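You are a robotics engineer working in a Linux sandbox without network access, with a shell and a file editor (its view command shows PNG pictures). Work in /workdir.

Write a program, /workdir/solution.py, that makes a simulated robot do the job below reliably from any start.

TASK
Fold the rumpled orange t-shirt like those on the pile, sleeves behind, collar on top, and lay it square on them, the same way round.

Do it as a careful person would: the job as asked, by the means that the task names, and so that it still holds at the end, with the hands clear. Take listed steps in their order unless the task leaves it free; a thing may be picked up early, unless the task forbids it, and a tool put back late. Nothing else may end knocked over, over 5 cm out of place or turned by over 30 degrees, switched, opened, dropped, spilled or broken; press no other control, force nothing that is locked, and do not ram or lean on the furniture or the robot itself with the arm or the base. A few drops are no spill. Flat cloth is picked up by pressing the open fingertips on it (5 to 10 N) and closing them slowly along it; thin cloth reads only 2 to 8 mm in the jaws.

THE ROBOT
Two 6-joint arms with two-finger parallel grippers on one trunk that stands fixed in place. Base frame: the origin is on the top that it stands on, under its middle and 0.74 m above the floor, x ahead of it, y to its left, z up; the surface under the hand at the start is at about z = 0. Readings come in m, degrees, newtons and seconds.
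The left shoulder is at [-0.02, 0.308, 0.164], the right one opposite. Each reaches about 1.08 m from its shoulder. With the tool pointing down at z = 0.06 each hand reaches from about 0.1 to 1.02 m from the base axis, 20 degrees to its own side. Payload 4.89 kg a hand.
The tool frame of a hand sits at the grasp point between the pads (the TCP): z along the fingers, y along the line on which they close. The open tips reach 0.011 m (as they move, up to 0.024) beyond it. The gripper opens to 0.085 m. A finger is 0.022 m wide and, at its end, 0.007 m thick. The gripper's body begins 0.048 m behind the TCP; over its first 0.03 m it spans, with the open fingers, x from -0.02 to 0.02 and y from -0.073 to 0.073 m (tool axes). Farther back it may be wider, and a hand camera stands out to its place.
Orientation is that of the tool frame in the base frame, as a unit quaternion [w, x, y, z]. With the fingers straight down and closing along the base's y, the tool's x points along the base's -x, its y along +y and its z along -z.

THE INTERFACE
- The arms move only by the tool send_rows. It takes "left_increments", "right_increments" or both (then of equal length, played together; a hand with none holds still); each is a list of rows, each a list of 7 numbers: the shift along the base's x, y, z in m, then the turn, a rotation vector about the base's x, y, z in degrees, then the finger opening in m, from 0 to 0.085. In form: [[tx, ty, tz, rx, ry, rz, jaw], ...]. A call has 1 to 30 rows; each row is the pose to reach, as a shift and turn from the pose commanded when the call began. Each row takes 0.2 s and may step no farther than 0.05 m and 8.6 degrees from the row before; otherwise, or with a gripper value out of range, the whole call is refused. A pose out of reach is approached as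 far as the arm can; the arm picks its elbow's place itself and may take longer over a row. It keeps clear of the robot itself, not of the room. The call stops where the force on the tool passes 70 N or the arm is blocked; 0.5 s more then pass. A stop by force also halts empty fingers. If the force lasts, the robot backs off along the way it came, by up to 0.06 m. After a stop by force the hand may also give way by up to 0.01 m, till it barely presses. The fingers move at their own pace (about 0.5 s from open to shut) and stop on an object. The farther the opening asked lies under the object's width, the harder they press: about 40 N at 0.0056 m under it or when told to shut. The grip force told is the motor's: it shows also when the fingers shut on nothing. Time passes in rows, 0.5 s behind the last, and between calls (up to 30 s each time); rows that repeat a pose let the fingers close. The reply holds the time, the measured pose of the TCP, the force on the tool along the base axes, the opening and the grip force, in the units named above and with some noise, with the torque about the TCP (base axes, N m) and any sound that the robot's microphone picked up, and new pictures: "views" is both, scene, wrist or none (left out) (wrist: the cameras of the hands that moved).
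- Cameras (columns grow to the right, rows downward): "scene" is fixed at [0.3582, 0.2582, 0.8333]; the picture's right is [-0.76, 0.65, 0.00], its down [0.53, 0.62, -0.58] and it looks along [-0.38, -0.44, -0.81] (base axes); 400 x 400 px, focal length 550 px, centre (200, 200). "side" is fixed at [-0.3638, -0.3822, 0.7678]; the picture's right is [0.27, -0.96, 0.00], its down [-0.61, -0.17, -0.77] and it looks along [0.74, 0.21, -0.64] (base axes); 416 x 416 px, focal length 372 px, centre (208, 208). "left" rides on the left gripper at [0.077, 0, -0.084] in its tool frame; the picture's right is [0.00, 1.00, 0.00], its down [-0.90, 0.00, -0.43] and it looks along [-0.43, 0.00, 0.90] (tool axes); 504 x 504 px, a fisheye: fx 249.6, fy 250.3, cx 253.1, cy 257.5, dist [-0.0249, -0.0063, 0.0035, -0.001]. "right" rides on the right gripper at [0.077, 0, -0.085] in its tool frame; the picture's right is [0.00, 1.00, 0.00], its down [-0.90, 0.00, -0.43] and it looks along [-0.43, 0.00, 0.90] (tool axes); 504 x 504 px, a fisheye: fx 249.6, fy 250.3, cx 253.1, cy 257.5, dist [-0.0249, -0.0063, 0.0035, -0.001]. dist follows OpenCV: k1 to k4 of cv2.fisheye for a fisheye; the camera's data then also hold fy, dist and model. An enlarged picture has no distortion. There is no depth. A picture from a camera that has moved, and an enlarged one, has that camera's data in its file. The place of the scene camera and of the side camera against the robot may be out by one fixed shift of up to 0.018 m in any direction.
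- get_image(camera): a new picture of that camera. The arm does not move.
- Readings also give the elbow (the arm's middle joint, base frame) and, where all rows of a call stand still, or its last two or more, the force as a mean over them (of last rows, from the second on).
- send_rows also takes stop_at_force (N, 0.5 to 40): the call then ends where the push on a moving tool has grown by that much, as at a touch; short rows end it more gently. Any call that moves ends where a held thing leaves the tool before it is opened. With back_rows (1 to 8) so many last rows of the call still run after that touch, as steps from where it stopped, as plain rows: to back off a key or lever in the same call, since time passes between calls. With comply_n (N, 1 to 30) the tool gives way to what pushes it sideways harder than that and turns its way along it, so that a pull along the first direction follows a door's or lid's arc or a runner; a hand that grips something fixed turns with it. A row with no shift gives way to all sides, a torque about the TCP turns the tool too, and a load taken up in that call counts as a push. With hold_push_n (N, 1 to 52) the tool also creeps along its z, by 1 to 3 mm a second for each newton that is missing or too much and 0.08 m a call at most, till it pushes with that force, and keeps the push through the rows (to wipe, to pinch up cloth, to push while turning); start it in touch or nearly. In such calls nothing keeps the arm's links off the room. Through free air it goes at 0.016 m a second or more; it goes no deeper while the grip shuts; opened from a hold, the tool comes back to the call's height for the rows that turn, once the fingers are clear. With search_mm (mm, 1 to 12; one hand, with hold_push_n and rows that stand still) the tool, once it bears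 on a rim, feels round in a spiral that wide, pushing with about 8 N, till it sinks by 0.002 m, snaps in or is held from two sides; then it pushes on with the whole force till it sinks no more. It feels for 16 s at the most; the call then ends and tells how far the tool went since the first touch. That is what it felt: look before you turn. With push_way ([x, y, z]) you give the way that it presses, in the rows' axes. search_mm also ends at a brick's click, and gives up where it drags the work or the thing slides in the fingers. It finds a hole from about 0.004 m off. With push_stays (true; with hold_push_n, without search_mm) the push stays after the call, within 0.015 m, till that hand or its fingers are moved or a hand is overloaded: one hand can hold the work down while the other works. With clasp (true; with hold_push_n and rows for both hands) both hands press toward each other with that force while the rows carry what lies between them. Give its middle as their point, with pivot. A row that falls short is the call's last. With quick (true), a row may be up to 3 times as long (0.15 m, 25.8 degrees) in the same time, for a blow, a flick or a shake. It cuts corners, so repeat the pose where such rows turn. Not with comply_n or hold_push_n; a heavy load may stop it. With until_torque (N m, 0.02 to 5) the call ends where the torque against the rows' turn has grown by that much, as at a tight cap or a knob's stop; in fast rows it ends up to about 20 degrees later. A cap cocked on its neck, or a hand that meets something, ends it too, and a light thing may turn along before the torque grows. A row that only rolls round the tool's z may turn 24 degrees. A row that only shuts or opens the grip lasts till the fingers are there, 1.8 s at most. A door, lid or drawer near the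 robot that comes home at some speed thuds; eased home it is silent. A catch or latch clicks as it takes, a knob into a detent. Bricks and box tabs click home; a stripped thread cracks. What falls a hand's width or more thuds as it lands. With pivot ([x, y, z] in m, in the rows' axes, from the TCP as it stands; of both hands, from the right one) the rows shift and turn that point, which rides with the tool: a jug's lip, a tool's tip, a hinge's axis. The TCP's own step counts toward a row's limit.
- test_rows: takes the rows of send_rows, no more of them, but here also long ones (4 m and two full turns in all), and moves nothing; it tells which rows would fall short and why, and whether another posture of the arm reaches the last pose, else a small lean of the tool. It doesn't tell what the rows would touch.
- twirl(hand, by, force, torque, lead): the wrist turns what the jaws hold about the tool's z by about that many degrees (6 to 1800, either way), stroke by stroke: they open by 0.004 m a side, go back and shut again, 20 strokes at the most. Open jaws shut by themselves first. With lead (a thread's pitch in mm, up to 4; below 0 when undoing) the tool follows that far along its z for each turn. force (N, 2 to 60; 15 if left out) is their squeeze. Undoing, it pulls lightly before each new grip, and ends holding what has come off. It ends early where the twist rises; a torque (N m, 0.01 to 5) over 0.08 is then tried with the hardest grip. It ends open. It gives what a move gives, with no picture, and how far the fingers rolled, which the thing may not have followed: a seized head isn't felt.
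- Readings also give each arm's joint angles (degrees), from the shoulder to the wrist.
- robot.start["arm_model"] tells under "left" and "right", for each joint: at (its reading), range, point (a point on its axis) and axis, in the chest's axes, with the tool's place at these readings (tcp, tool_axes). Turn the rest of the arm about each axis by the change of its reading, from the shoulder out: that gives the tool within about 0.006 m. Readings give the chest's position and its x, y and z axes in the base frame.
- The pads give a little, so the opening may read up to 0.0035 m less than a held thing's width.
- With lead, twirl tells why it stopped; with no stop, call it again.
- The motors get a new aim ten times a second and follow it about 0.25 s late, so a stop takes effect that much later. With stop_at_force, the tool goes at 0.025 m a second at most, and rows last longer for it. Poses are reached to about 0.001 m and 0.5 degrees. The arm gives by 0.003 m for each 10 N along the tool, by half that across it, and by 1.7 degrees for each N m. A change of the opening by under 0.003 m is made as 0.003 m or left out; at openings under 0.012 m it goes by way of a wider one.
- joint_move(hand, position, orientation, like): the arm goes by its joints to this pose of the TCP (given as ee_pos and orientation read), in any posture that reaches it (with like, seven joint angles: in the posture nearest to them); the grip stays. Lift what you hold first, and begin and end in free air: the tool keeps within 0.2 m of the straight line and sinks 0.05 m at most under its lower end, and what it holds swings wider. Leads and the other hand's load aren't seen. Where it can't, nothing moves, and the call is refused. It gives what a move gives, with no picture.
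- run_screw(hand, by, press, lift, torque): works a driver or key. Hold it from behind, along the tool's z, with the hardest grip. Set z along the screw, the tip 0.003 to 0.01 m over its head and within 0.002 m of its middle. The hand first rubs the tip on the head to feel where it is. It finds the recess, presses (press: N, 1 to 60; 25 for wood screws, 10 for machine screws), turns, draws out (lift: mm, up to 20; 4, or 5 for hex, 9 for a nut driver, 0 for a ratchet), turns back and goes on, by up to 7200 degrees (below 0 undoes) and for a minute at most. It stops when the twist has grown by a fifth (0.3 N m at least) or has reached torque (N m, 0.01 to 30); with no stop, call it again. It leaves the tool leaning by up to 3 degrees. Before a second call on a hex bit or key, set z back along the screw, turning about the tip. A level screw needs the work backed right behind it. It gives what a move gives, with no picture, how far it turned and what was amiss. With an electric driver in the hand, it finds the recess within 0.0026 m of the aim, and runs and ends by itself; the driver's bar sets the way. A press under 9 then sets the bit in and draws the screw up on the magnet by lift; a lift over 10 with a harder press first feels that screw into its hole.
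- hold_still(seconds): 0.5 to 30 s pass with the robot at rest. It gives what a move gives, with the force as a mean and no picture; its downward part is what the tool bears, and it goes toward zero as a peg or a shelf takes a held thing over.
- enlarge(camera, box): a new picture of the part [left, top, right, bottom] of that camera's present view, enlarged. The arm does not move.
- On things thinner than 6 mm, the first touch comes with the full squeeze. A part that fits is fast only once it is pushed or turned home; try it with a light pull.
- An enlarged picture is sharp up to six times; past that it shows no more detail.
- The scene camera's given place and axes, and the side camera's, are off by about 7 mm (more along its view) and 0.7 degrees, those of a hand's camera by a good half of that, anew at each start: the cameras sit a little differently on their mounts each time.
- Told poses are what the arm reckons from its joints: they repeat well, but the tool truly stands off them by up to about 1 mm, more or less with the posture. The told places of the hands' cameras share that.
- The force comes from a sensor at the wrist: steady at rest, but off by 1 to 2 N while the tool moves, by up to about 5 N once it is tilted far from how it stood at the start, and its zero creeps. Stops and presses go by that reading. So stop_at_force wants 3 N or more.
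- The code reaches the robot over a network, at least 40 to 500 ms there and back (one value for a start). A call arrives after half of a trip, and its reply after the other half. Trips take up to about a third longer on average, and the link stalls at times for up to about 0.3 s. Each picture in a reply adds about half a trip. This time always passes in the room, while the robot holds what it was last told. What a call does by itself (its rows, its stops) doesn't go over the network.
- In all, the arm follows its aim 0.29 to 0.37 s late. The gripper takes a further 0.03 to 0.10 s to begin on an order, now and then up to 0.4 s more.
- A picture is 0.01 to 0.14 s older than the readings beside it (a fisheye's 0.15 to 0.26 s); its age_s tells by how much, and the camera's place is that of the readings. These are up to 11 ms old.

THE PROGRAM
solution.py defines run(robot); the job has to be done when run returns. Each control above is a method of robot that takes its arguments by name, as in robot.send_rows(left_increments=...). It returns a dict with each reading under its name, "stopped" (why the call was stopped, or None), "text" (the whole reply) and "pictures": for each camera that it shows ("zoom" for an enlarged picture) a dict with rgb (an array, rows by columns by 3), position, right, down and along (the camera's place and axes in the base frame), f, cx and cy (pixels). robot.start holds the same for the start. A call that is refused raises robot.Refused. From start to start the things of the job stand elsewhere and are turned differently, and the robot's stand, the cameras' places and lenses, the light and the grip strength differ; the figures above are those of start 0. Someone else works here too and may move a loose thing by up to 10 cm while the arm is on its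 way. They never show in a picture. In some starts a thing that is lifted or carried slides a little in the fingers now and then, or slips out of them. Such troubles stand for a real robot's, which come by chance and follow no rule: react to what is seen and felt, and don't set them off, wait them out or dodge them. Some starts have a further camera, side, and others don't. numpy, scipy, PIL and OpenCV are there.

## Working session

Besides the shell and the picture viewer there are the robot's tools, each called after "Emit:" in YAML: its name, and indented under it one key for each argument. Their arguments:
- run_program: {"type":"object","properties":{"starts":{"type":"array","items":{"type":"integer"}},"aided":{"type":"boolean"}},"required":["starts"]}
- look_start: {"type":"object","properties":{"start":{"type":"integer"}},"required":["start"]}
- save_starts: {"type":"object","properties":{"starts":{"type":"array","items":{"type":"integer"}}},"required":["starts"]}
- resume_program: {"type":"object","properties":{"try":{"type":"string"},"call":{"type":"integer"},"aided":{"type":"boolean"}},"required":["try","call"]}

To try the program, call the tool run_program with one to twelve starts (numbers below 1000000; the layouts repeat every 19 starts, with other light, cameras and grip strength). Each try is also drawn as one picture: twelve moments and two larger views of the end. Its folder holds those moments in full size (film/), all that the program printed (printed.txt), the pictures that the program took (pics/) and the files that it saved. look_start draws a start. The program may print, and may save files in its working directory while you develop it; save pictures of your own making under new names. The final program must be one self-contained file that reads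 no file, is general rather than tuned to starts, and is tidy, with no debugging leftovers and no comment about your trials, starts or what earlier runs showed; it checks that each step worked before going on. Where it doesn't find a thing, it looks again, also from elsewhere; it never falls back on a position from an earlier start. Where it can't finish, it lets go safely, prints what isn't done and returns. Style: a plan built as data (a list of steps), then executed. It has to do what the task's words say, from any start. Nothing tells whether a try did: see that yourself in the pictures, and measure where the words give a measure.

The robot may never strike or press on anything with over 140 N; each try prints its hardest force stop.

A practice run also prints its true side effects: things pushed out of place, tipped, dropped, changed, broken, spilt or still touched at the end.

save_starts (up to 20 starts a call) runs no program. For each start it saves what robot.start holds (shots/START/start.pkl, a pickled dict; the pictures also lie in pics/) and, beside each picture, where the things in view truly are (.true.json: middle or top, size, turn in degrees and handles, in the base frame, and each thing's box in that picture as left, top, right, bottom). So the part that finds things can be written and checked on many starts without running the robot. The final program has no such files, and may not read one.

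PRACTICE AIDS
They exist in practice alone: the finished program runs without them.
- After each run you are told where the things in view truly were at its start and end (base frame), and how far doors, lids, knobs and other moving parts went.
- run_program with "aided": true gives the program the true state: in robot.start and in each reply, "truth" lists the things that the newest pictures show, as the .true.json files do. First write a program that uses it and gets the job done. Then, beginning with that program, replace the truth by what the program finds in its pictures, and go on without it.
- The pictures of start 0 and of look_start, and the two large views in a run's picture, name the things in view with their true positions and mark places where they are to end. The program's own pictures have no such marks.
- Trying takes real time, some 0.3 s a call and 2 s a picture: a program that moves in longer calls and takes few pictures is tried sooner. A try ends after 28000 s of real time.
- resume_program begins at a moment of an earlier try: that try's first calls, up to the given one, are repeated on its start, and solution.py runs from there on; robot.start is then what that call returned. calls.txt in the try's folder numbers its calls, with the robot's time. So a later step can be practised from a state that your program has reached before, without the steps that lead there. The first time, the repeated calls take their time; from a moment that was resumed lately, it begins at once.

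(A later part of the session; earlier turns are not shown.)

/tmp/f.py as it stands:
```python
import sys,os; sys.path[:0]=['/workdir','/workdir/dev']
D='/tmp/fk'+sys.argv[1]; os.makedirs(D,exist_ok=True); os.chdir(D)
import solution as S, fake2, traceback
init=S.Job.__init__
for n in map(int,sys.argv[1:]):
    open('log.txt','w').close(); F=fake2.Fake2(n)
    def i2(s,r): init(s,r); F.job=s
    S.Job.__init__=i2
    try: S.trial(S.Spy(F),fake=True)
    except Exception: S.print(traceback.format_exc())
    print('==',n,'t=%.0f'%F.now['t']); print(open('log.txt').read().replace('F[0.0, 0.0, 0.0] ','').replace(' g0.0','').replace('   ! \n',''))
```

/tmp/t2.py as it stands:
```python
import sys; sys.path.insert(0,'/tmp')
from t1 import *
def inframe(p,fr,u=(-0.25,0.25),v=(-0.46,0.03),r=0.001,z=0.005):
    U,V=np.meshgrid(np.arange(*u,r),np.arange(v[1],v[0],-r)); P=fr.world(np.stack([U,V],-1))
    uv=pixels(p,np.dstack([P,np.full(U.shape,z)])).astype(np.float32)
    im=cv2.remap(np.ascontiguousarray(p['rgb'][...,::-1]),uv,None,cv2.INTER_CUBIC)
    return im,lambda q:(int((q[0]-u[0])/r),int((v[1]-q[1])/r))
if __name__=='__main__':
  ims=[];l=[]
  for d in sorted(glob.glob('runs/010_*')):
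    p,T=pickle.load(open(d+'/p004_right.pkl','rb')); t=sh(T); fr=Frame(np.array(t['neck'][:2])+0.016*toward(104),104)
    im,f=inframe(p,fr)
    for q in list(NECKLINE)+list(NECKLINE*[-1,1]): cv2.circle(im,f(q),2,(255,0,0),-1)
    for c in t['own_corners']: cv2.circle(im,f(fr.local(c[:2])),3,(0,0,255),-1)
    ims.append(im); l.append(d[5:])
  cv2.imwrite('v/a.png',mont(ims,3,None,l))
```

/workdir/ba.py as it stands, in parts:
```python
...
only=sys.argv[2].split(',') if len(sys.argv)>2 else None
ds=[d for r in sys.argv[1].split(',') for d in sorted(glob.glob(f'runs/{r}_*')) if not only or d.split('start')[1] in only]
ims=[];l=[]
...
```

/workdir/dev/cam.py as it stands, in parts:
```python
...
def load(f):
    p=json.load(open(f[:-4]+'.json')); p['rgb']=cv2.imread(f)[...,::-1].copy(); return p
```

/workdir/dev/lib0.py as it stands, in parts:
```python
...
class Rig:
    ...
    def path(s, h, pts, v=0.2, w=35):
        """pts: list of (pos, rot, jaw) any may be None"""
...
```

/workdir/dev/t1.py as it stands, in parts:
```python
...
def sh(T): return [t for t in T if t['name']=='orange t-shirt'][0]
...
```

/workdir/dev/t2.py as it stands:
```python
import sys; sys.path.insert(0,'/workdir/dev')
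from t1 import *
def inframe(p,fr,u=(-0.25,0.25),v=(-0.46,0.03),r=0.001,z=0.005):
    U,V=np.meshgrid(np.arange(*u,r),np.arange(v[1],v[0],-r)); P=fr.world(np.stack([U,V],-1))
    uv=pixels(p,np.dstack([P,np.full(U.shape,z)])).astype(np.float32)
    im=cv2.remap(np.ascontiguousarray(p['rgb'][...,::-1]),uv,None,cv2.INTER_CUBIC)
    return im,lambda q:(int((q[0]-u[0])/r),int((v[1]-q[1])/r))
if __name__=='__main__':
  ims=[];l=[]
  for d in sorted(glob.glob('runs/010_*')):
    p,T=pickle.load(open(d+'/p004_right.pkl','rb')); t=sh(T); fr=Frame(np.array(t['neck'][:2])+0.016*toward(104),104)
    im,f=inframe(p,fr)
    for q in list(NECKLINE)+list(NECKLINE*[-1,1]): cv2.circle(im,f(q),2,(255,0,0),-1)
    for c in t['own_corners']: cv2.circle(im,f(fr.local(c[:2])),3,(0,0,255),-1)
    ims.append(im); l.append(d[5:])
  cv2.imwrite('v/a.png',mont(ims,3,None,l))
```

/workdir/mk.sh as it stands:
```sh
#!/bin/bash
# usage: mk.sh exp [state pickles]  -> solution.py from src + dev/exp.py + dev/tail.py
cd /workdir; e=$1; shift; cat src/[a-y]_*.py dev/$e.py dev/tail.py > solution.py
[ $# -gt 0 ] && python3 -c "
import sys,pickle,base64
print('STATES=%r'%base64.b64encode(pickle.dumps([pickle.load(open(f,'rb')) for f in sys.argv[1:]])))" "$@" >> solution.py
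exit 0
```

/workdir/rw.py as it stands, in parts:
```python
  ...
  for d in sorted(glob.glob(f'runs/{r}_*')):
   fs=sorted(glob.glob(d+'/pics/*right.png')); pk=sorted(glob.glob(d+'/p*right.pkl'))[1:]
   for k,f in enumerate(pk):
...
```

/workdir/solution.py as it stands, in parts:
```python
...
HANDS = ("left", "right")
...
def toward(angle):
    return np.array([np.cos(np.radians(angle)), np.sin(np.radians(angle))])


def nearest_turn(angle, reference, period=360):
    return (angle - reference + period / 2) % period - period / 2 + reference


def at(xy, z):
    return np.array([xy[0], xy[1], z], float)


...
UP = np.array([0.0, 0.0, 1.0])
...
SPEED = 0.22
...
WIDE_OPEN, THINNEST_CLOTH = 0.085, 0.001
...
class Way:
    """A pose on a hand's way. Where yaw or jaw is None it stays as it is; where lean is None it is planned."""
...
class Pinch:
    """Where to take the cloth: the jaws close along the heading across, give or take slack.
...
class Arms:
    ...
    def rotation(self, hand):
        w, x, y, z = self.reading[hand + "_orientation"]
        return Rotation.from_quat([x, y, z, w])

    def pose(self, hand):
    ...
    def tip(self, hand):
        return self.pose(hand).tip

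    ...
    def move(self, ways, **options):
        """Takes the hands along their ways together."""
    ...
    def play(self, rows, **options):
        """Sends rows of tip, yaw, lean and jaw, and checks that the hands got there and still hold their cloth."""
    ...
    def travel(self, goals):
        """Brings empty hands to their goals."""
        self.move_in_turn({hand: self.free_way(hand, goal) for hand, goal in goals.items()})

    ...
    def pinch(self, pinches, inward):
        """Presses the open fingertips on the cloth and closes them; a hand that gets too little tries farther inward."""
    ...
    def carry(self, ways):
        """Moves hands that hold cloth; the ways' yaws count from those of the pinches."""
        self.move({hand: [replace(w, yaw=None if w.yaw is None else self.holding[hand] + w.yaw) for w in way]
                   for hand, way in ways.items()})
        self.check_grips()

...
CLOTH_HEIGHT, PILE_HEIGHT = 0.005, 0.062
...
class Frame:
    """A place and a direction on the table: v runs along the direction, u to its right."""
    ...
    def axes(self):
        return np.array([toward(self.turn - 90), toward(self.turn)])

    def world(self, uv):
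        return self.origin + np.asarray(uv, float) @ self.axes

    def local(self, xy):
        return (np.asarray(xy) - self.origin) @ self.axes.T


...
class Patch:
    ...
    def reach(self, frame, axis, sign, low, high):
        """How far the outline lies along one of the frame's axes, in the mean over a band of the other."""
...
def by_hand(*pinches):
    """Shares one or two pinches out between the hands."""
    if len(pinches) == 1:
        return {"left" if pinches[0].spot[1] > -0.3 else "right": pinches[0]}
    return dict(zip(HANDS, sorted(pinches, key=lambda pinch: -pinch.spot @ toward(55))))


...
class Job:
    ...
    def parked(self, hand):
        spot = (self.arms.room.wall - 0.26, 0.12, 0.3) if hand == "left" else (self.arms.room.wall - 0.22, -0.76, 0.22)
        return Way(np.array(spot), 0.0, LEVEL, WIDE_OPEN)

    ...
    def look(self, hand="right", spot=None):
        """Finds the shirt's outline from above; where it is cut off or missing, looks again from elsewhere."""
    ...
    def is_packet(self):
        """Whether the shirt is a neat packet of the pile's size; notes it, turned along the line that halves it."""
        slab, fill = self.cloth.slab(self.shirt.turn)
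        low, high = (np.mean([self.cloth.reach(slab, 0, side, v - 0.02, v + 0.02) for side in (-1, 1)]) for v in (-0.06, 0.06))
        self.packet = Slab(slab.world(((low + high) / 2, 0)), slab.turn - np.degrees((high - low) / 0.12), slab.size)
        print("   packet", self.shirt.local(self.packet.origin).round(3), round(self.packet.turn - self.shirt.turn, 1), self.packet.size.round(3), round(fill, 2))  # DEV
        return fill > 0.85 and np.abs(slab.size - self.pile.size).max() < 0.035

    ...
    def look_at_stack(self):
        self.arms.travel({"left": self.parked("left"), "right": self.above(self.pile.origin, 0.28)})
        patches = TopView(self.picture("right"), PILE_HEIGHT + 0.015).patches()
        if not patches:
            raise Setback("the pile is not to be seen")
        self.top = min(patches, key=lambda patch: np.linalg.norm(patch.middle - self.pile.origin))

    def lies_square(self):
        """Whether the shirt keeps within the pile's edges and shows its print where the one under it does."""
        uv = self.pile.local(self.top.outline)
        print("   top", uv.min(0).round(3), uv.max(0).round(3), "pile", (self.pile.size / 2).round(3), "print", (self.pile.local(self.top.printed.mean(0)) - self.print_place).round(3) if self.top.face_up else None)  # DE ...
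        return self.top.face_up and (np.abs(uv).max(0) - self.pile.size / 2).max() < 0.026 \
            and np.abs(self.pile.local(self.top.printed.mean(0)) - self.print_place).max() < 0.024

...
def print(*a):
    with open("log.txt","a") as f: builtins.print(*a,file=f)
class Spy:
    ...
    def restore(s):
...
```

View /workdir/v/b.png

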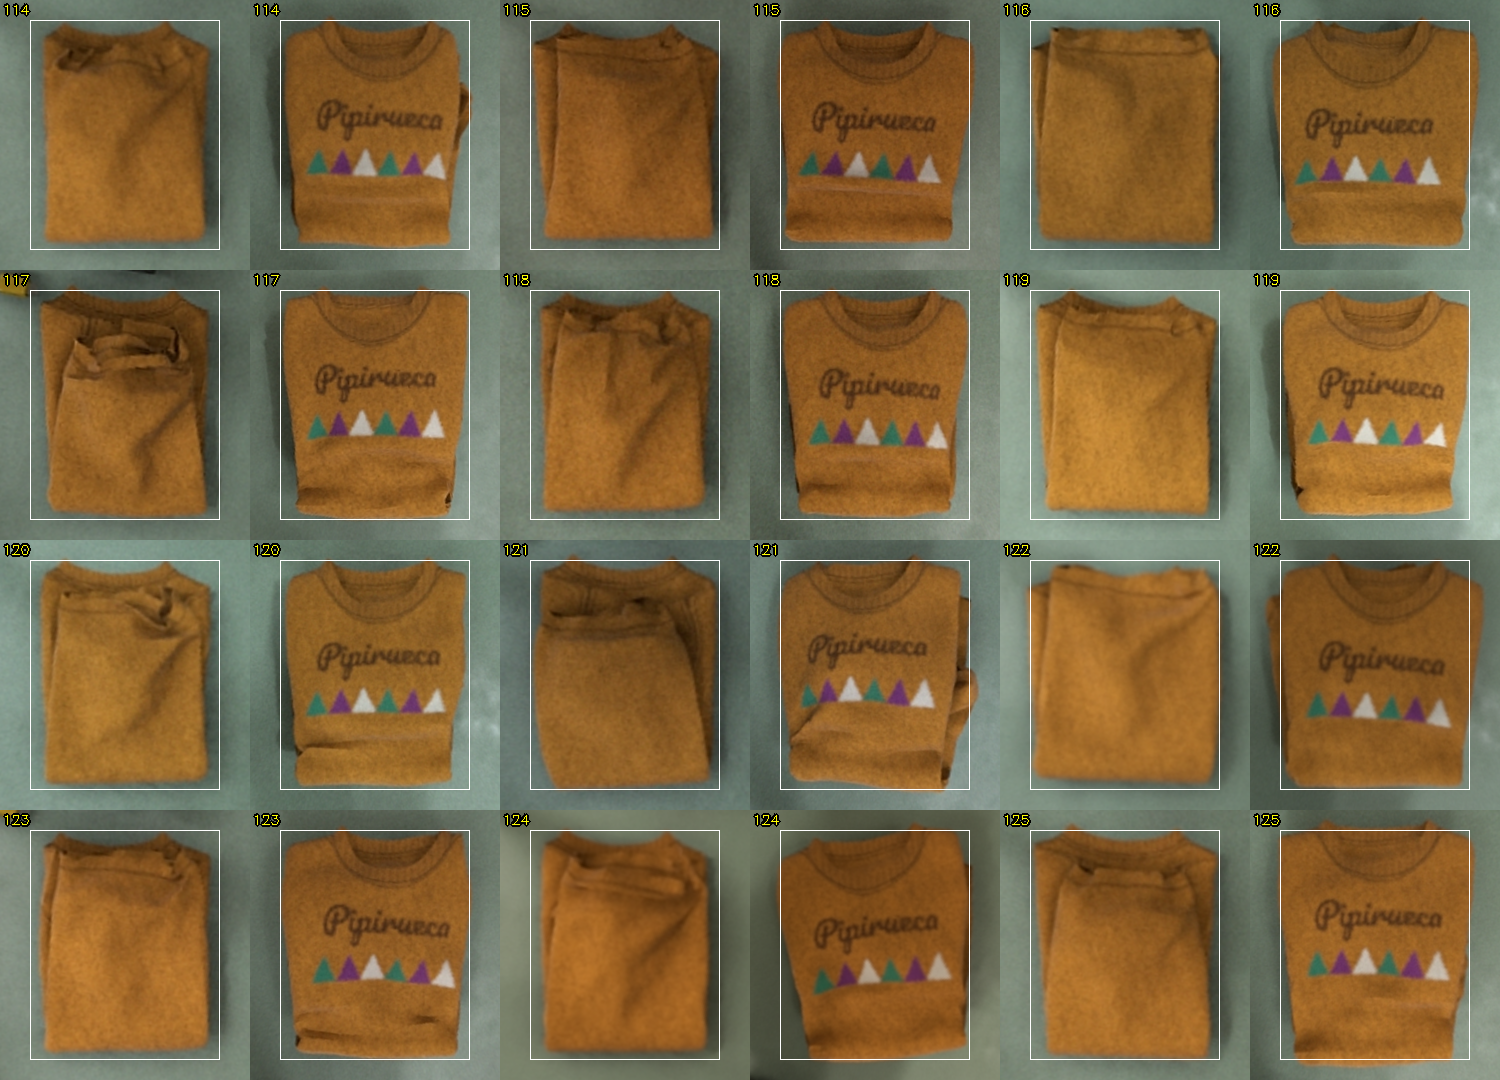

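View /workdir/v/a.png

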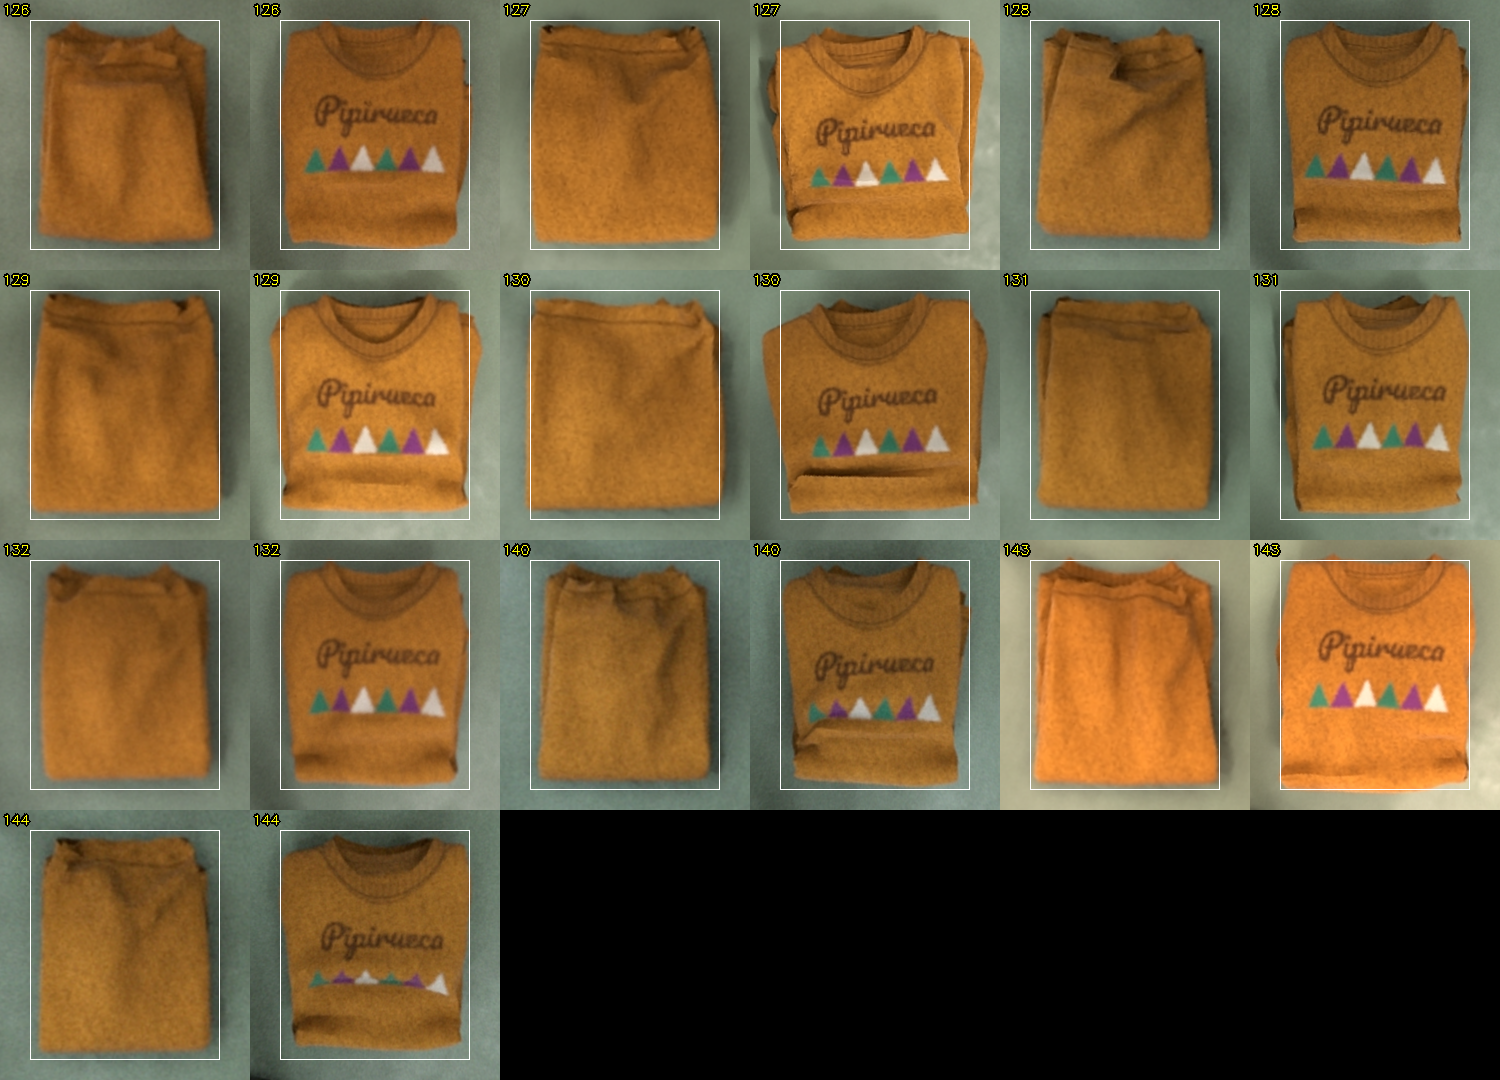

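```bash
cd /workdir; grep -A12 "MARK 7" runs/030_start144/log.txt | cut -c1-220; for s in 126 127 130 132 140 143; do grep -A5 "MARK 7" runs/030_start$s/log.txt | tail -3 | cut -c1-200; done; ls runs | tail -40 | tr '\n' ' '; python3 fin.py 030 1 144 | cut -c1-600
```

```text
MARK 7 call 80
#81 t=223.6 real=14 cpu=0.9 n=25 L [0.395, -0.199, 0.031] F[0.3, 0.4, 1.5] w0.05 g0.4 R [0.256, -0.237, 0.032] F[-0.1, -0.1, 1.3] w0.05 g0.2 
#82 t=225.6 real=34 cpu=0.0 n=4 L [0.395, -0.199, 0.028] F[-0.6, 0.2, 7.8] w0.0504 g1.2 R [0.256, -0.236, 0.028] F[0.7, -0.1, 6.2] w0.0504 g1.0 
#83 t=231.6 real=115 cpu=0.0 n=1 L [0.395, -0.2, 0.03] F[0.0, 0.6, 11.8] w0.0068 g35.7 R [0.257, -0.236, 0.031] F[-0.4, 2.1, 13.3] w0.008 g14.6 
#84 t=239.2 real=98 cpu=0.6 n=30 L [0.412, -0.371, 0.242] F[0.5, -0.6, 0.4] w0.006 g35.7 R [0.461, -0.507, 0.243] F[0.0, 0.5, -0.4] w0.0072 g11.9 
#85 t=242.7 real=61 cpu=0.0 n=12 L [0.263, -0.436, 0.098] F[2.2, 0.9, 5.0] w0.006 g35.3 R [0.303, -0.568, 0.101] F[1.2, 1.4, 2.0] w0.0072 g12.7 
#86 t=245.0 real=44 cpu=0.0 n=1 L [0.264, -0.436, 0.098] F[1.3, 0.0, 3.9] w0.0304 g0.1 R [0.303, -0.568, 0.1] F[0.4, -0.2, 0.5] w0.0304 g0.0 
#87 t=246.7 real=22 cpu=0.1 n=3 L [0.256, -0.436, 0.166] F[0.7, 0.4, -0.1] w0.03 g0.1 R [0.295, -0.568, 0.17] F[0.1, 0.4, 0.0] w0.0304 g0.2 
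#88 t=251.5 real=7 cpu=0.3 n=17 L [0.336, 0.121, 0.322] F[0.9, 0.4, 0.3] w0.0852 g0.1 R [0.431, -0.473, 0.302] F[-0.1, -0.4, 0.2] w0.0848 g0.1 
#89 pic 18 right ([0.353, -0.473, 0.052], -69.0) ([0.364, -0.473, 0.031], -68.0) ([0.36, -0.469, 0.01], -69.0)
   top [-0.1   -0.111] [0.088 0.099] pile [0.087 0.103] print [ 0. -0.]
STEP lay the shirt on the pile True
MARK 8 call 89
#81 t=216.8 real=39 cpu=0.0 n=1 L [0.403, -0.196, 0.03] F[0.4, -1.1, 10.3] w0.0065 g22.7 R [0.266, -0.232, 0.032] F[0.1, -0.7, 12.6] w0.0065 g29.8 
#82 t=224.2 real=133 cpu=0.4 n=30 L [0.42, -0.387, 0.226] F[0.2, -0.5, -0.5] w0.0046 g39.0 R [0.443, -0.529, 0.226] F[1.1, -0.2, 0.6] w0.0057 g27.7 
#83 t=227.6 real=68 cpu=0.0 n=11 L [0.283, -0.415, 0.098] F[1.2, -0.1, 5.0] w0.0046 g39.2 R [0.298, -0.556, 0.101] F[0.2, 1.1, 3.2] w0.0057 g27.7 
#79 t=192.1 real=35 cpu=0.0 n=1 L [0.435, -0.197, 0.03] F[-1.7, 0.7, 12.7] w0.0068 g23.5 R [0.287, -0.24, 0.031] F[-1.3, 2.0, 14.7] w0.008 g16.4 
#80 t=199.3 real=97 cpu=0.4 n=30 L [0.455, -0.395, 0.229] F[-1.2, -0.2, 0.5] w0.0061 g22.1 R [0.446, -0.554, 0.23] F[-0.1, 1.1, -0.3] w0.0072 g14.6 
#81 t=202.3 real=53 cpu=0.0 n=11 L [0.312, -0.39, 0.098] F[1.6, -1.0, 1.6] w0.0061 g22.3 R [0.295, -0.543, 0.1] F[1.4, 0.4, 1.5] w0.0076 g15.3 
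#82 t=201.8 real=92 cpu=0.0 n=1 L [0.434, -0.192, 0.03] F[-2.4, 1.1, 11.7] w0.0073 g22.5 R [0.272, -0.236, 0.031] F[-0.3, -1.0, 14.8] w0.0088 g7.7 
#83 t=208.9 real=101 cpu=0.4 n=30 L [0.418, -0.367, 0.226] F[-0.1, -0.5, 0.9] w0.0064 g18.9 R [0.481, -0.523, 0.227] F[0.6, 0.3, 0.0] w0.0079 g4.7 
#84 t=211.9 real=60 cpu=0.0 n=11 L [0.286, -0.429, 0.098] F[1.4, 0.3, 4.8] w0.0064 g19.1 R [0.34, -0.584, 0.1] F[1.1, 0.9, 1.7] w0.0079 g5.7 
#79 t=211.4 real=26 cpu=0.0 n=1 L [0.39, -0.203, 0.031] F[-0.1, 2.4, 15.1] w0.0072 g37.8 R [0.252, -0.229, 0.031] F[0.8, -1.1, 9.4] w0.0061 g38.1 
#80 t=218.6 real=127 cpu=0.4 n=30 L [0.435, -0.386, 0.236] F[0.1, -0.6, -0.9] w0.0065 g37.8 R [0.457, -0.524, 0.24] F[-0.2, 0.6, -0.5] w0.0058 g38.1 
#81 t=221.9 real=57 cpu=0.0 n=12 L [0.28, -0.422, 0.097] F[2.0, -0.6, 4.6] w0.0061 g37.4 R [0.296, -0.557, 0.102] F[0.4, 1.4, 2.6] w0.0058 g37.9 
#82 t=201.0 real=38 cpu=0.0 n=1 L [0.411, -0.191, 0.029] F[-1.0, 3.0, 15.0] w0.0084 g22.1 R [0.279, -0.241, 0.031] F[0.1, 0.6, 15.3] w0.0072 g28.0 
#83 t=208.3 real=123 cpu=0.4 n=30 L [0.461, -0.395, 0.236] F[0.6, -2.0, 0.0] w0.0072 g18.2 R [0.467, -0.537, 0.237] F[0.6, -0.2, 0.4] w0.0067 g26.1 
#84 t=211.4 real=71 cpu=0.0 n=12 L [0.303, -0.41, 0.097] F[2.2, 0.8, 2.6] w0.0072 g17.6 R [0.302, -0.549, 0.1] F[1.8, 0.6, 2.4] w0.0067 g26.4 
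#81 t=214.8 real=31 cpu=0.0 n=1 L [0.401, -0.201, 0.03] F[0.2, 0.8, 11.4] w0.0072 g14.8 R [0.254, -0.242, 0.03] F[0.8, 2.8, 12.1] w0.0065 g20.9 
#82 t=222.1 real=126 cpu=0.4 n=30 L [0.393, -0.37, 0.235] F[0.5, -0.3, 0.7] w0.006 g12.8 R [0.448, -0.514, 0.237] F[-0.4, 1.9, -0.2] w0.0056 g20.7 
#83 t=225.4 real=66 cpu=0.0 n=12 L [0.26, -0.431, 0.094] F[3.5, 0.8, 6.4] w0.0048 g20.8 R [0.304, -0.574, 0.101] F[1.6, 2.5, 3.6] w0.0056 g20.8 
024_start84 025_start101 025_start104 025_start105 025_start107 025_start112 025_start113 025_start81 025_start89 025_start95 025_start97 025_start98 025_start99 026_start97 027_start97 028_start97 029_start114 029_start115 029_start116 029_start117 029_start118 029_start119 029_start120 029_start121 029_start122 029_start123 029_start124 029_start125 030_start126 030_start127 030_start128 030_start129 030_start130 030_start131 030_start132 030_start134 030_start140 030_start142 030_start143 030_start144 runs/030_start144 3 neck [-0.001  0.085] 0.066 corners [-0.063  0.078  0.04   0.09   0.064  0.021 -0.03  -0.019] {'centre': [0.061, -0.656, 0.078], 'corners': [[0.014, -0.764, 0.074], [0.191, -0.693, 0.082], [0.114, -0.532, 0.076], [-0.054, -0.619, 0.085]], 'top_z': 0.103, 'lies_open': 0.25}
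```

```bash
cd /workdir; cat > dev/e21.py <<'EOF'

def profile(j):
    a=j.pile.turn-90
    j.arms.travel({"right":Way(at(j.pile.origin+0.14*toward(a),0.15),a,-44*toward(a),WIDE_OPEN)}); j.robot.snap('right')

def stack_r(self,first=0.05,last=0.021,zend=0.02,lean=0,mode=0,opening=0.05,inset=0.012,force=10,thinnest=0.0045,pics=True,uin=0.018):
    arms, packet, pile = self.arms, self.packet, self.pile
    snap=lambda: pics and self.robot.snap('right')
    length, turn = packet.size[1], nearest_turn(pile.turn + 180 - packet.turn, 0)
    first, last = pile.size[1] / 2 + first, last - pile.size[1] / 2
    pinches = []
    for side in (-1, 1):
        u = self.cloth.reach(packet, 0, side, 0.015 - length / 2, 0.045 - length / 2) - side * uin
        v = self.cloth.reach(packet, 1, -1, u - side * 0.006 - 0.01, u - side * 0.006 + 0.01) + inset
        lift = [Way(at(packet.world((u, v + length * share)), z), 0)
                for share, z in ((0.12, 0.09), (0.5, 0.18), (0.9, length + 0.03), (0.9, length + PILE_HEIGHT + 0.035))]
        lay = [Way(at(pile.world((-u, first + (last - first) * share)), PILE_HEIGHT + z), turn, speed=speed,liked=tuple(lean*share*pile.axes[1]))
               for share, z, speed in ((0, length + 0.035, SPEED), (0.04, length - 0.01, 0.1), (0.5, 0.55 * length, 0.1),
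                                       (0.9, zend+0.02, 0.1), (1, zend, 0.1))]
        pinches.append(Pinch(packet.world((u, v)), packet.turn, slack=6, height=0.005, opening=opening, force=force, thinnest=thinnest, later=lift + lay))
    p=by_hand(*pinches)
    arms.pinch(p,self.cloth.middle); snap()
    arms.carry({h:q.later[:5] for h,q in p.items()}); snap()
    arms.carry({h:q.later[5:] for h,q in p.items()}); snap()
    P={h:arms.pose(h) for h in HANDS}; print(P)
    arms.holding={}
    def rows(*R): return {h:np.array([[*q.tip+at(-d*pile.axes[1],z),q.yaw,*q.lean,w] for d,z,w in R]) for h,q in P.items()}
    for R in RELEASE[mode]:
        arms.play(rows(*R)); snap()

RELEASE={0:[[(0,0.0005,0.03)],[(0.005,0.012,0.03),(0.007,0.04,0.03),(0.008,0.07,0.03)]]}

def trial(robot,fake=False):
    j=robot.restore()
    j.look(spot=j.packet.origin); j.is_packet()
    try: stack_r(j,**ARGS)
    except Setback as e: print('SETBACK',e)
    j.arms.travel({"left": j.parked("left")}); profile(j)
    j.look_at_stack(); j.lies_square()
ARGS=dict()
EOF
./mk.sh e21 runs/030_start144/state_7.pkl; python3 -c "import ast;ast.parse(open('solution.py').read())"
```

```text
(no output)
```

Emit:
resume_program:
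  try: "030_start144"
  call: 80
  aided: true

```text
start 144: the program ran to its end; ended at 248 s after 15 calls; force stops 0; side effects: shirt pile was pushed out of place; picture: runs/031_start144/film.png
truly, at the start (base frame, m): orange t-shirt middle [0.182, -0.215, 0.026], its own corners (two of the hem, then the upper outer ends) [[0.188, -0.197, 0.001], [0.131, -0.233, 0.001], [0.096, -0.256, 0.005], [0.253, -0.147, 0.001]], the middle of its top edge [0.067, -0.219, 0.001], 24% lying open; yellow plug middle [0.164, 0.022, 0.008], turned -90.0 degrees; folded orange t-shirt middle [0.076, -0.643, 0.052], turned -70.0 degrees
truly, at the end (base frame, m): orange t-shirt middle [0.337, -0.479, 0.077], its own corners (two of the hem, then the upper outer ends) [[0.409, -0.398, 0.078], [0.447, -0.476, 0.067], [0.394, -0.518, 0.075], [0.315, -0.454, 0.071]], the middle of its top edge [0.437, -0.442, 0.067], 25% lying open; folded orange t-shirt middle [0.356, -0.472, 0.052], turned -69.0 degrees; folded orange t-shirt middle [0.367, -0.472, 0.031], turned -68.0 degrees; folded orange t-shirt middle [0.363, -0.468, 0.01], turned -69.0 degrees
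```

```bash
cd /workdir; cat runs/031_start144/log.txt | cut -c1-200; ls runs/031_start144/pics; cat > rp.py <<'EOF'
"""rp.py RUN[,RUN]: raw pictures of resumed tries, a row each"""
import sys,glob,cv2,numpy as np
rows=[]
for r in sys.argv[1].split(','):
    d=glob.glob(f'runs/{r}_*')[0]; fs=sorted(glob.glob(d+'/pics/*right.png'))
    sel=[int(k) for k in sys.argv[2].split(',')] if len(sys.argv)>2 else range(len(fs))
    ims=[cv2.putText(cv2.resize(cv2.imread(fs[k])[110:470,72:432],(390,390),interpolation=cv2.INTER_CUBIC),f'{r} {k}',(3,14),0,0.5,(0,255,255)) for k in sel]
    while len(ims)%4: ims.append(ims[0]*0)
    rows+=[np.hstack(ims[k:k+4]) for k in range(0,len(ims),4)]
cv2.imwrite('v/a.png',np.vstack(rows))
EOF
python3 rp.py 031
```

```text
restored 216.0 216.4
#1 t=217.9 real=1 cpu=0.0 n=1 L [0.336, 0.119, 0.323] F[0.1, 0.1, 0.3] w0.0848 g0.0 R [0.376, -0.127, 0.372] F[0.3, 0.4, -0.2] w0.0852 g0.0 
#2 pic 1 right
   packet [ 0.001 -0.108] -0.9 [0.172 0.215] 0.96
#3 t=225.1 real=10 cpu=0.5 n=25 L [0.394, -0.199, 0.03] F[0.4, 0.7, 1.9] w0.05 g0.8 R [0.256, -0.236, 0.032] F[0.2, -0.2, 1.6] w0.05 g0.3 
#4 t=226.9 real=18 cpu=0.0 n=4 L [0.394, -0.199, 0.028] F[-0.2, 0.8, 9.7] w0.0508 g1.8 R [0.256, -0.236, 0.029] F[-0.2, -0.1, 6.0] w0.0504 g0.3 
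#5 t=229.6 real=33 cpu=0.0 n=1 L [0.395, -0.199, 0.03] F[-1.5, 2.6, 12.2] w0.0068 g32.2 R [0.257, -0.235, 0.031] F[-0.3, 1.4, 12.2] w0.0068 g29.3 
#7 t=236.2 real=69 cpu=0.2 n=24 L [0.468, -0.348, 0.328] F[-0.3, -0.2, -0.1] w0.0064 g29.8 R [0.514, -0.484, 0.33] F[-0.7, -0.1, 0.2] w0.0064 g28.0 
#9 t=241.4 real=47 cpu=0.1 n=18 L [0.264, -0.436, 0.102] F[2.3, 0.3, 1.8] w0.0064 g29.7 R [0.305, -0.566, 0.105] F[1.0, 0.8, 0.8] w0.0064 g28.0 
{'left': Way(tip=array([ 0.25243824, -0.43884293,  0.0827619 ]), yaw=np.float64(-68.77106254072072), lean=array([-31.63895584,  -8.18543492]), jaw=np.float64(0.0), liked=(0.0, 0.0), speed=0.22), 'righ
#11 t=243.4 real=20 cpu=0.0 n=1 L [0.264, -0.436, 0.102] F[-0.2, 0.4, 2.2] w0.03 g0.1 R [0.304, -0.568, 0.105] F[0.2, 0.6, -0.4] w0.0304 g0.1 
#13 t=245.6 real=17 cpu=0.0 n=3 L [0.257, -0.439, 0.171] F[0.5, 1.6, 0.7] w0.0304 g0.1 R [0.297, -0.569, 0.174] F[0.2, 0.1, -0.3] w0.0304 g0.1 
   clearance -0.014 ['travel', 'move_in_turn'] left node 1/8 other [ 0.25 -0.39  0.17] -62 [-40.   0.]
#15 t=247.8 real=2 cpu=0.1 n=16 L [0.264, -0.402, 0.18] F[0.4, 0.8, -0.2] w0.0852 g0.1 
   ! left hand out of reach, approached as far as the arm can: row 2 (row 2: the arm would meet the other arm; short by 0.022 m and 5.0 degrees)
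Traceback (most recent call last):
  File "solution.py", line 1311, in run
    try: trial(Spy(robot))
         ~~~~~^^^^^^^^^^^^
  File "solution.py", line 1255, in trial
    j.arms.travel({"left": j.parked("left")}); profile(j)
    ~~~~~~~~~~~~~^^^^^^^^^^^^^^^^^^^^^^^^^^^^
  File "solution.py", line 343, in travel
    self.move_in_turn({hand: self.free_way(hand, goal) for hand, goal in goals.items()})
    ~~~~~~~~~~~~~~~~~^^^^^^^^^^^^^^^^^^^^^^^^^^^^^^^^^^^^^^^^^^^^^^^^^^^^^^^^^^^^^^^^^^^
  File "solution.py", line 336, in move_in_turn
    self.move(ways)
    ~~~~~~~~~^^^^^^
  File "solution.py", line 287, in move
    return self.play(rows, **options)
           ~~~~~~~~~^^^^^^^^^^^^^^^^^
  File "solution.py", line 307, in play
    raise Setback("an arm did not get through: " + str(self.reading["stopped"] or "too little room"))
<run_path>.Setback: an arm did not get through: too little room

107_right.json
107_right.png
109_right.json
109_right.png
114_right.json
114_right.png
116_right.json
116_right.png
119_right.json
119_right.png
121_right.json
121_right.png
123_right.json
123_right.png
```

View /workdir/v/a.png

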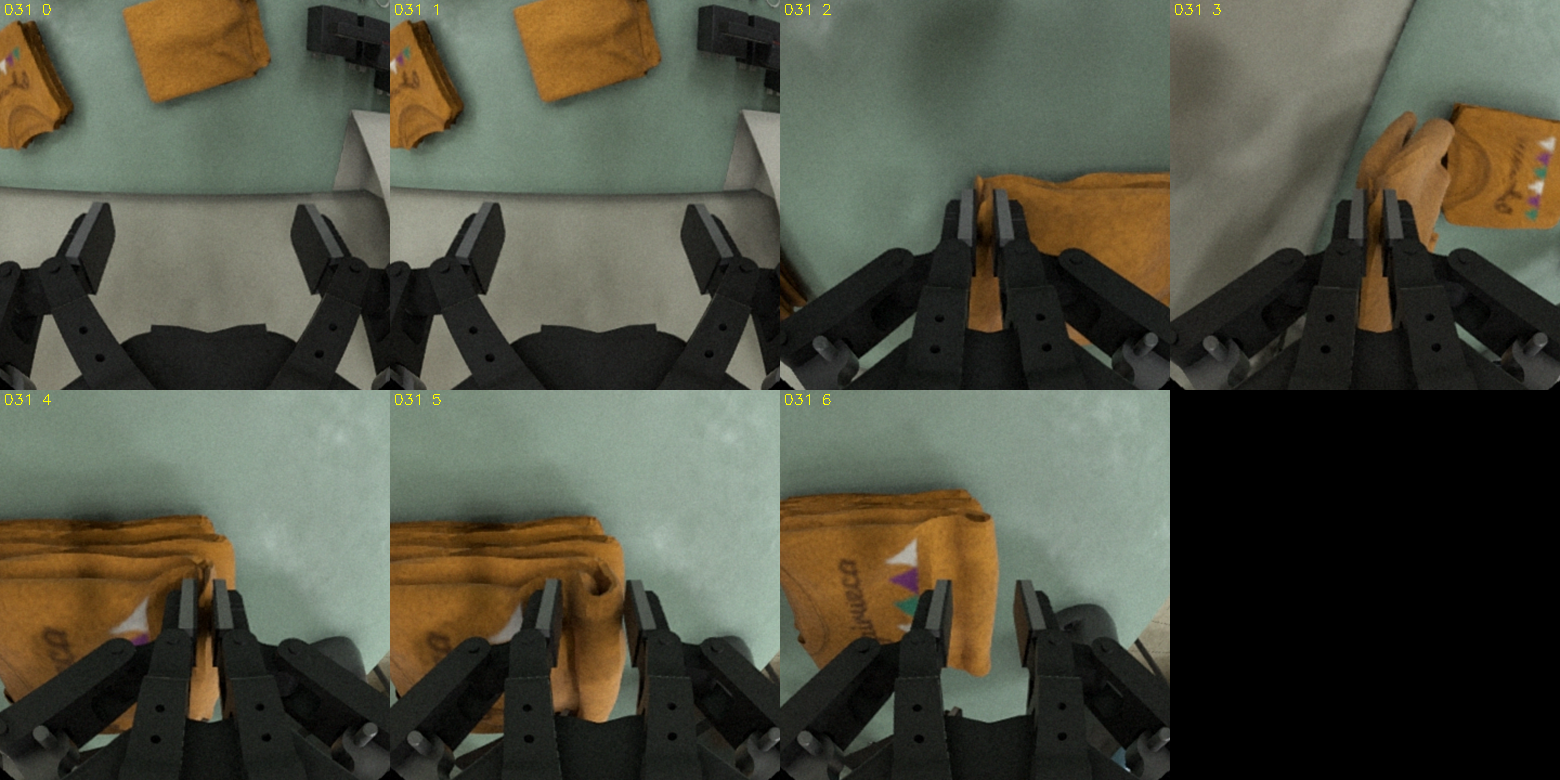

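```bash
cd /workdir; grep "^{'left'" runs/031_start144/log.txt; ls runs/031_start144/film; cat dev/t2.py | head -60; cat /tmp/all.sh; cat dev/fake.py | head -120
```

```text
{'left': Way(tip=array([ 0.25243824, -0.43884293,  0.0827619 ]), yaw=np.float64(-68.77106254072072), lean=array([-31.63895584,  -8.18543492]), jaw=np.float64(0.0), liked=(0.0, 0.0), speed=0.22), 'right': Way(tip=array([ 0.30154894, -0.56648972,  0.08240801]), yaw=np.float64(111.3141254877255), lean=array([-7.79349385, -0.22918662]), jaw=np.float64(0.0), liked=(0.0, 0.0), speed=0.22)}
00_0s.png
01_22s.png
02_36s.png
03_55s.png
04_72s.png
05_85s.png
06_109s.png
07_124s.png
08_152s.png
09_182s.png
10_209s.png
11_248s.png
import sys; sys.path.insert(0,'/workdir/dev')
from t1 import *
def inframe(p,fr,u=(-0.25,0.25),v=(-0.46,0.03),r=0.001,z=0.005):
    U,V=np.meshgrid(np.arange(*u,r),np.arange(v[1],v[0],-r)); P=fr.world(np.stack([U,V],-1))
    uv=pixels(p,np.dstack([P,np.full(U.shape,z)])).astype(np.float32)
    im=cv2.remap(np.ascontiguousarray(p['rgb'][...,::-1]),uv,None,cv2.INTER_CUBIC)
    return im,lambda q:(int((q[0]-u[0])/r),int((v[1]-q[1])/r))
if __name__=='__main__':
  ims=[];l=[]
  for d in sorted(glob.glob('runs/010_*')):
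    p,T=pickle.load(open(d+'/p004_right.pkl','rb')); t=sh(T); fr=Frame(np.array(t['neck'][:2])+0.016*toward(104),104)
    im,f=inframe(p,fr)
    for q in list(NECKLINE)+list(NECKLINE*[-1,1]): cv2.circle(im,f(q),2,(255,0,0),-1)
    for c in t['own_corners']: cv2.circle(im,f(fr.local(c[:2])),3,(0,0,255),-1)
    ims.append(im); l.append(d[5:])
  cv2.imwrite('v/a.png',mont(ims,3,None,l))
cd /workdir; for g in "0 1 2 3 4" "5 6 7 8 9" "10 11 12 13 14" "15 16 17 18"; do python3 /tmp/f.py $g > "/tmp/o_${g// /_}" & done; wait; cat /tmp/o_0* /tmp/o_5* /tmp/o_10* /tmp/o_15* | grep '^==\|clearance\|Error\|Setback\|Refused\|False$' | grep -v 'clearance -0.00[0-4]' | cut -c1-130
"""kinematic stand-in for the robot, to check programs' motions offline"""
import numpy as np, pickle, json, glob
from scipy.spatial.transform import Rotation as Rot
class Fake:
    class Refused(Exception): pass
    def __init__(s,n):
        s.start=pickle.load(open(f'/workdir/shots/{n}/start.pkl','rb')); T={}
        for f in glob.glob(f'/workdir/shots/{n}/pics/*.true.json'):
            for t in json.load(open(f))['things']: T[t['name']]=t
        s.start['truth']=list(T.values()); s.now={k:v for k,v in s.start.items() if k not in('pictures',)}; s.now['text']=''; s.now['stopped']=None; s.trace=[]
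    def send_rows(s,views='none',**kw):
        for h in ('left','right'):
            r=kw.get(h+'_increments')
            if r is None: continue
            r=np.array(r); assert len(r)<=30
            d=np.linalg.norm(np.diff(np.vstack([[0,0,0],r[:,:3]]),axis=0),axis=1).max(); R=Rot.from_rotvec(np.vstack([[0,0,0],r[:,3:6]]),degrees=True)
            a=np.degrees((R[1:]*R[:-1].inv()).magnitude()).max(); lim=3 if kw.get('quick') else 1
            if d>0.05*lim or a>8.6*lim: raise s.Refused(f'{h} step {d} {a}')
            w,x,y,z=s.now[h+'_orientation']; q=(R[-1]*Rot.from_quat([x,y,z,w])).as_quat()
            s.now[h+'_ee_pos']=(np.array(s.now[h+'_ee_pos'])+r[-1,:3]).tolist(); s.now[h+'_orientation']=[q[3],*q[:3]]; s.now[h+'_width']=max(r[-1,6],0.004); n=len(r)
        s.now['t']+=n*.2+.7
        return dict(s.now)
    def get_image(s,camera): return dict(s.now,pictures={})
    def hold_still(s,seconds): return dict(s.now)
```

View /workdir/runs/031_start144/film.png

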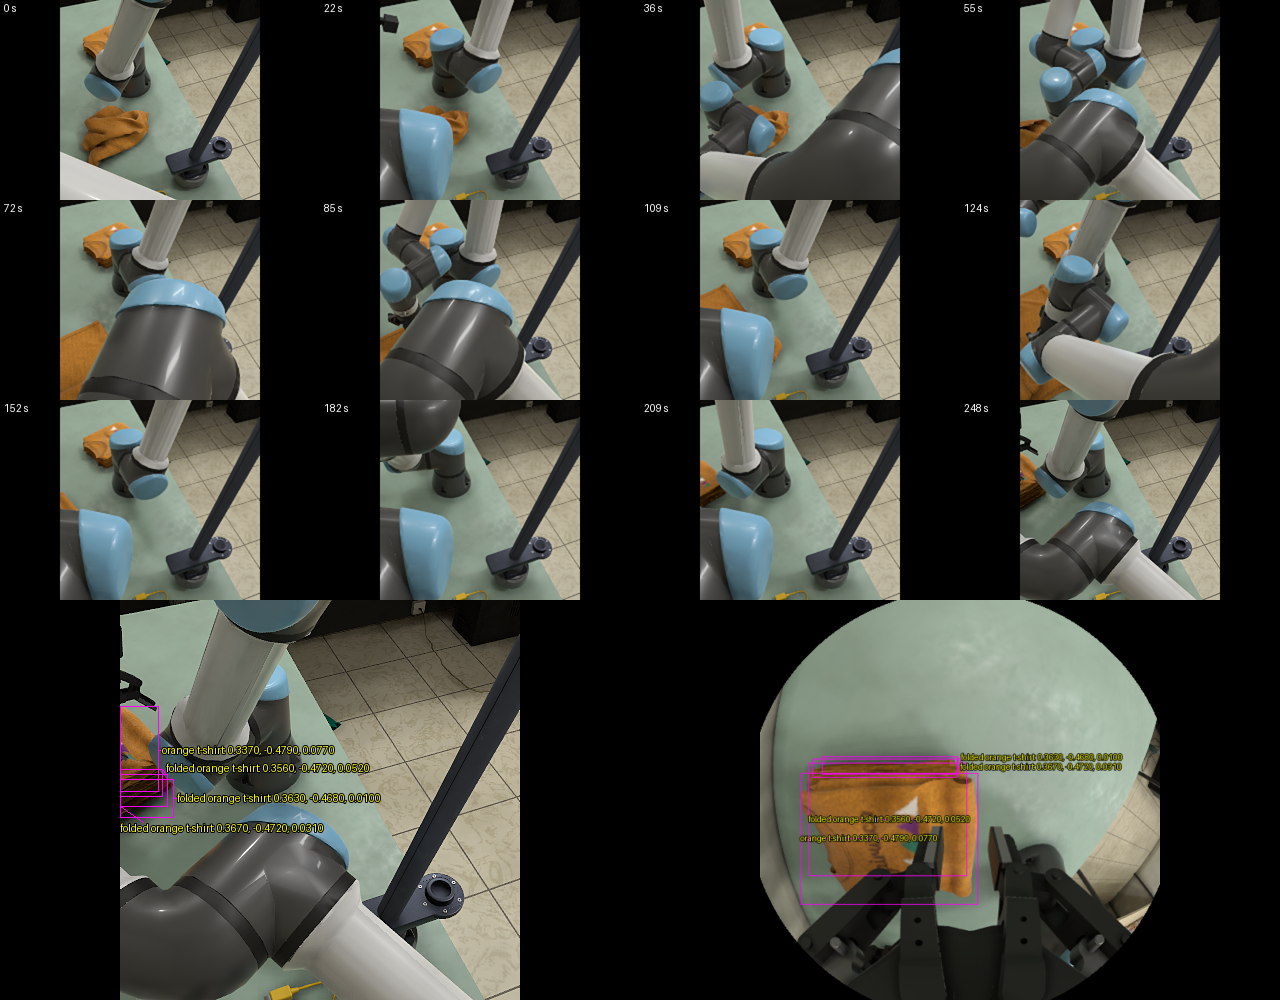

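```bash
cd /workdir; python3 - <<'EOF'
s=open('dev/e21.py').read()
a=s.index("    arms.pinch(p,self.cloth.middle); snap()"); b=s.index("def trial")
s=s[:a]+'''    arms.pinch(p,self.cloth.middle)
    arms.carry({h:q.later for h,q in p.items()}); snap()
    P={h:arms.pose(h) for h in HANDS}; print([(q.tip.round(3),q.lean.round()) for q in P.values()])
    arms.holding={}
    def out(h):
        y=arms.rotation(h).apply([0,1,0]); return y*np.sign(-y[:2]@pile.axes[1])
    arms.play({h:np.array([[*q.tip+d*out(h)+z*UP,q.yaw,*q.lean,w] for d,z,w in rel]) for h,q in P.items()}); snap()
    P={h:arms.pose(h) for h in HANDS}; sweep=-sweep*pile.axes[1]
    arms.move({hand: [Way(pose.tip + at(0.7 * np.array(sweep), 0.012), liked=tuple(pose.lean), speed=0.12),
                          Way(pose.tip + at(sweep, 0.07), liked=tuple(pose.lean / 2))] for hand, pose in P.items()})

'''+s[b:]
s=s.replace("uin=0.018):","uin=0.018,rel=[(0,0.0005,0.03)],sweep=0.008):").replace("ARGS=dict()","ARGS=dict(zend=0.028,rel=[(0.003,0.001,0.014),(0.008,0.002,0.024)],sweep=0.008)")
open('dev/e21.py','w').write(s)
EOF
cat > var.sh <<'EOF'
#!/bin/bash
# var.sh 'dict args'
cd /workdir; sed -i '/^ARGS=/d' dev/e21.py; echo "ARGS=dict($1)" >> dev/e21.py; ./mk.sh e21 runs/030_start144/state_7.pkl; python3 -c "import ast;ast.parse(open('solution.py').read())"; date
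EOF
chmod +x var.sh; ./var.sh 'zend=0.028,rel=[(0.003,0.001,0.014),(0.008,0.002,0.024)],sweep=0.008'
cat > cmp.py <<'EOF'
"""cmp.py RUN,RUN: top view and profile of resumed tries"""
import sys; sys.path.insert(0,'/workdir/dev')
from t2 import *
rows=[]
for r in sys.argv[1].split(','):
    d=glob.glob(f'runs/{r}_*')[0]; fs=sorted(glob.glob(d+'/pics/*right.png'))
    p,T=pickle.load(open(sorted(glob.glob(d+'/p*right.pkl'))[-1],'rb')); P=[t for t in T or [] if 'folded' in t['name']]
    t=max(P,key=lambda t:t['centre'][2]); fr=Frame(np.array(t['centre'][:2]),t['yaw']+90)
    im,f=inframe(p,fr,(-0.14,0.14),(-0.14,0.14),0.0008,0.082); cv2.rectangle(im,f((-0.0945,0.1145)),f((0.0945,-0.1145)),(255,255,255),1)
    im=cv2.resize(im,(350,350)); cv2.putText(im,r,(3,14),0,0.5,(0,255,255))
    t=sh(T); print(r,'neck',fr.local(t['neck'][:2]).round(3),'top',t['top_z'],'corners',fr.local(np.array(t['corners'])[:,:2]).round(3).ravel())
    prof=cv2.resize(cv2.imread(fs[-2])[120:300,100:404],(591,350),interpolation=cv2.INTER_CUBIC)
    rel=cv2.resize(cv2.imread(fs[-3])[190:370,160:340],(350,350),interpolation=cv2.INTER_CUBIC)
    rows.append(np.hstack([im,prof,rel]))
cv2.imwrite('v/a.png',np.vstack(rows))
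EOF
```

```text
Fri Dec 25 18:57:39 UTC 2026
```

Emit:
resume_program:
  try: "030_start144"
  call: 80
  aided: true

```text
start 144: the program ran to its end; ended at 247 s after 12 calls; force stops 0; side effects: shirt pile was pushed out of place; picture: runs/032_start144/film.png
truly, at the start (base frame, m): orange t-shirt middle [0.182, -0.215, 0.026], its own corners (two of the hem, then the upper outer ends) [[0.188, -0.197, 0.001], [0.131, -0.233, 0.001], [0.096, -0.256, 0.005], [0.253, -0.147, 0.001]], the middle of its top edge [0.067, -0.219, 0.001], 24% lying open; yellow plug middle [0.164, 0.022, 0.008], turned -90.0 degrees; folded orange t-shirt middle [0.076, -0.643, 0.052], turned -70.0 degrees
truly, at the end (base frame, m): orange t-shirt middle [0.335, -0.482, 0.078], its own corners (two of the hem, then the upper outer ends) [[0.408, -0.402, 0.065], [0.45, -0.494, 0.067], [0.388, -0.528, 0.078], [0.311, -0.459, 0.071]], the middle of its top edge [0.433, -0.448, 0.064], 25% lying open; folded orange t-shirt middle [0.356, -0.472, 0.052], turned -69.0 degrees; folded orange t-shirt middle [0.367, -0.472, 0.031], turned -68.0 degrees; folded orange t-shirt middle [0.363, -0.468, 0.01], turned -69.0 degrees; yellow plug middle [0.164, 0.022, 0.008], turned -90.0 degrees
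```

```bash
cd /workdir; cut -c1-170 runs/032_start144/log.txt | tail -14; ./var.sh 'zend=0.028,rel=[(0.003,0.001,0.014),(0.008,0.002,0.024)],sweep=0.008,opening=0.04,inset=0.006,last=0.015,thinnest=0.003'
```

```text
    ~~~~~~~~~~~~~^^^^^^^^^^^^^^^^^^^^^^^^^^^^
  File "solution.py", line 343, in travel
    self.move_in_turn({hand: self.free_way(hand, goal) for hand, goal in goals.items()})
    ~~~~~~~~~~~~~~~~~^^^^^^^^^^^^^^^^^^^^^^^^^^^^^^^^^^^^^^^^^^^^^^^^^^^^^^^^^^^^^^^^^^^
  File "solution.py", line 336, in move_in_turn
    self.move(ways)
    ~~~~~~~~~^^^^^^
  File "solution.py", line 287, in move
    return self.play(rows, **options)
           ~~~~~~~~~^^^^^^^^^^^^^^^^^
  File "solution.py", line 307, in play
    raise Setback("an arm did not get through: " + str(self.reading["stopped"] or "too little room"))
<run_path>.Setback: an arm did not get through: too little room

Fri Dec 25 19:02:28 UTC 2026
```

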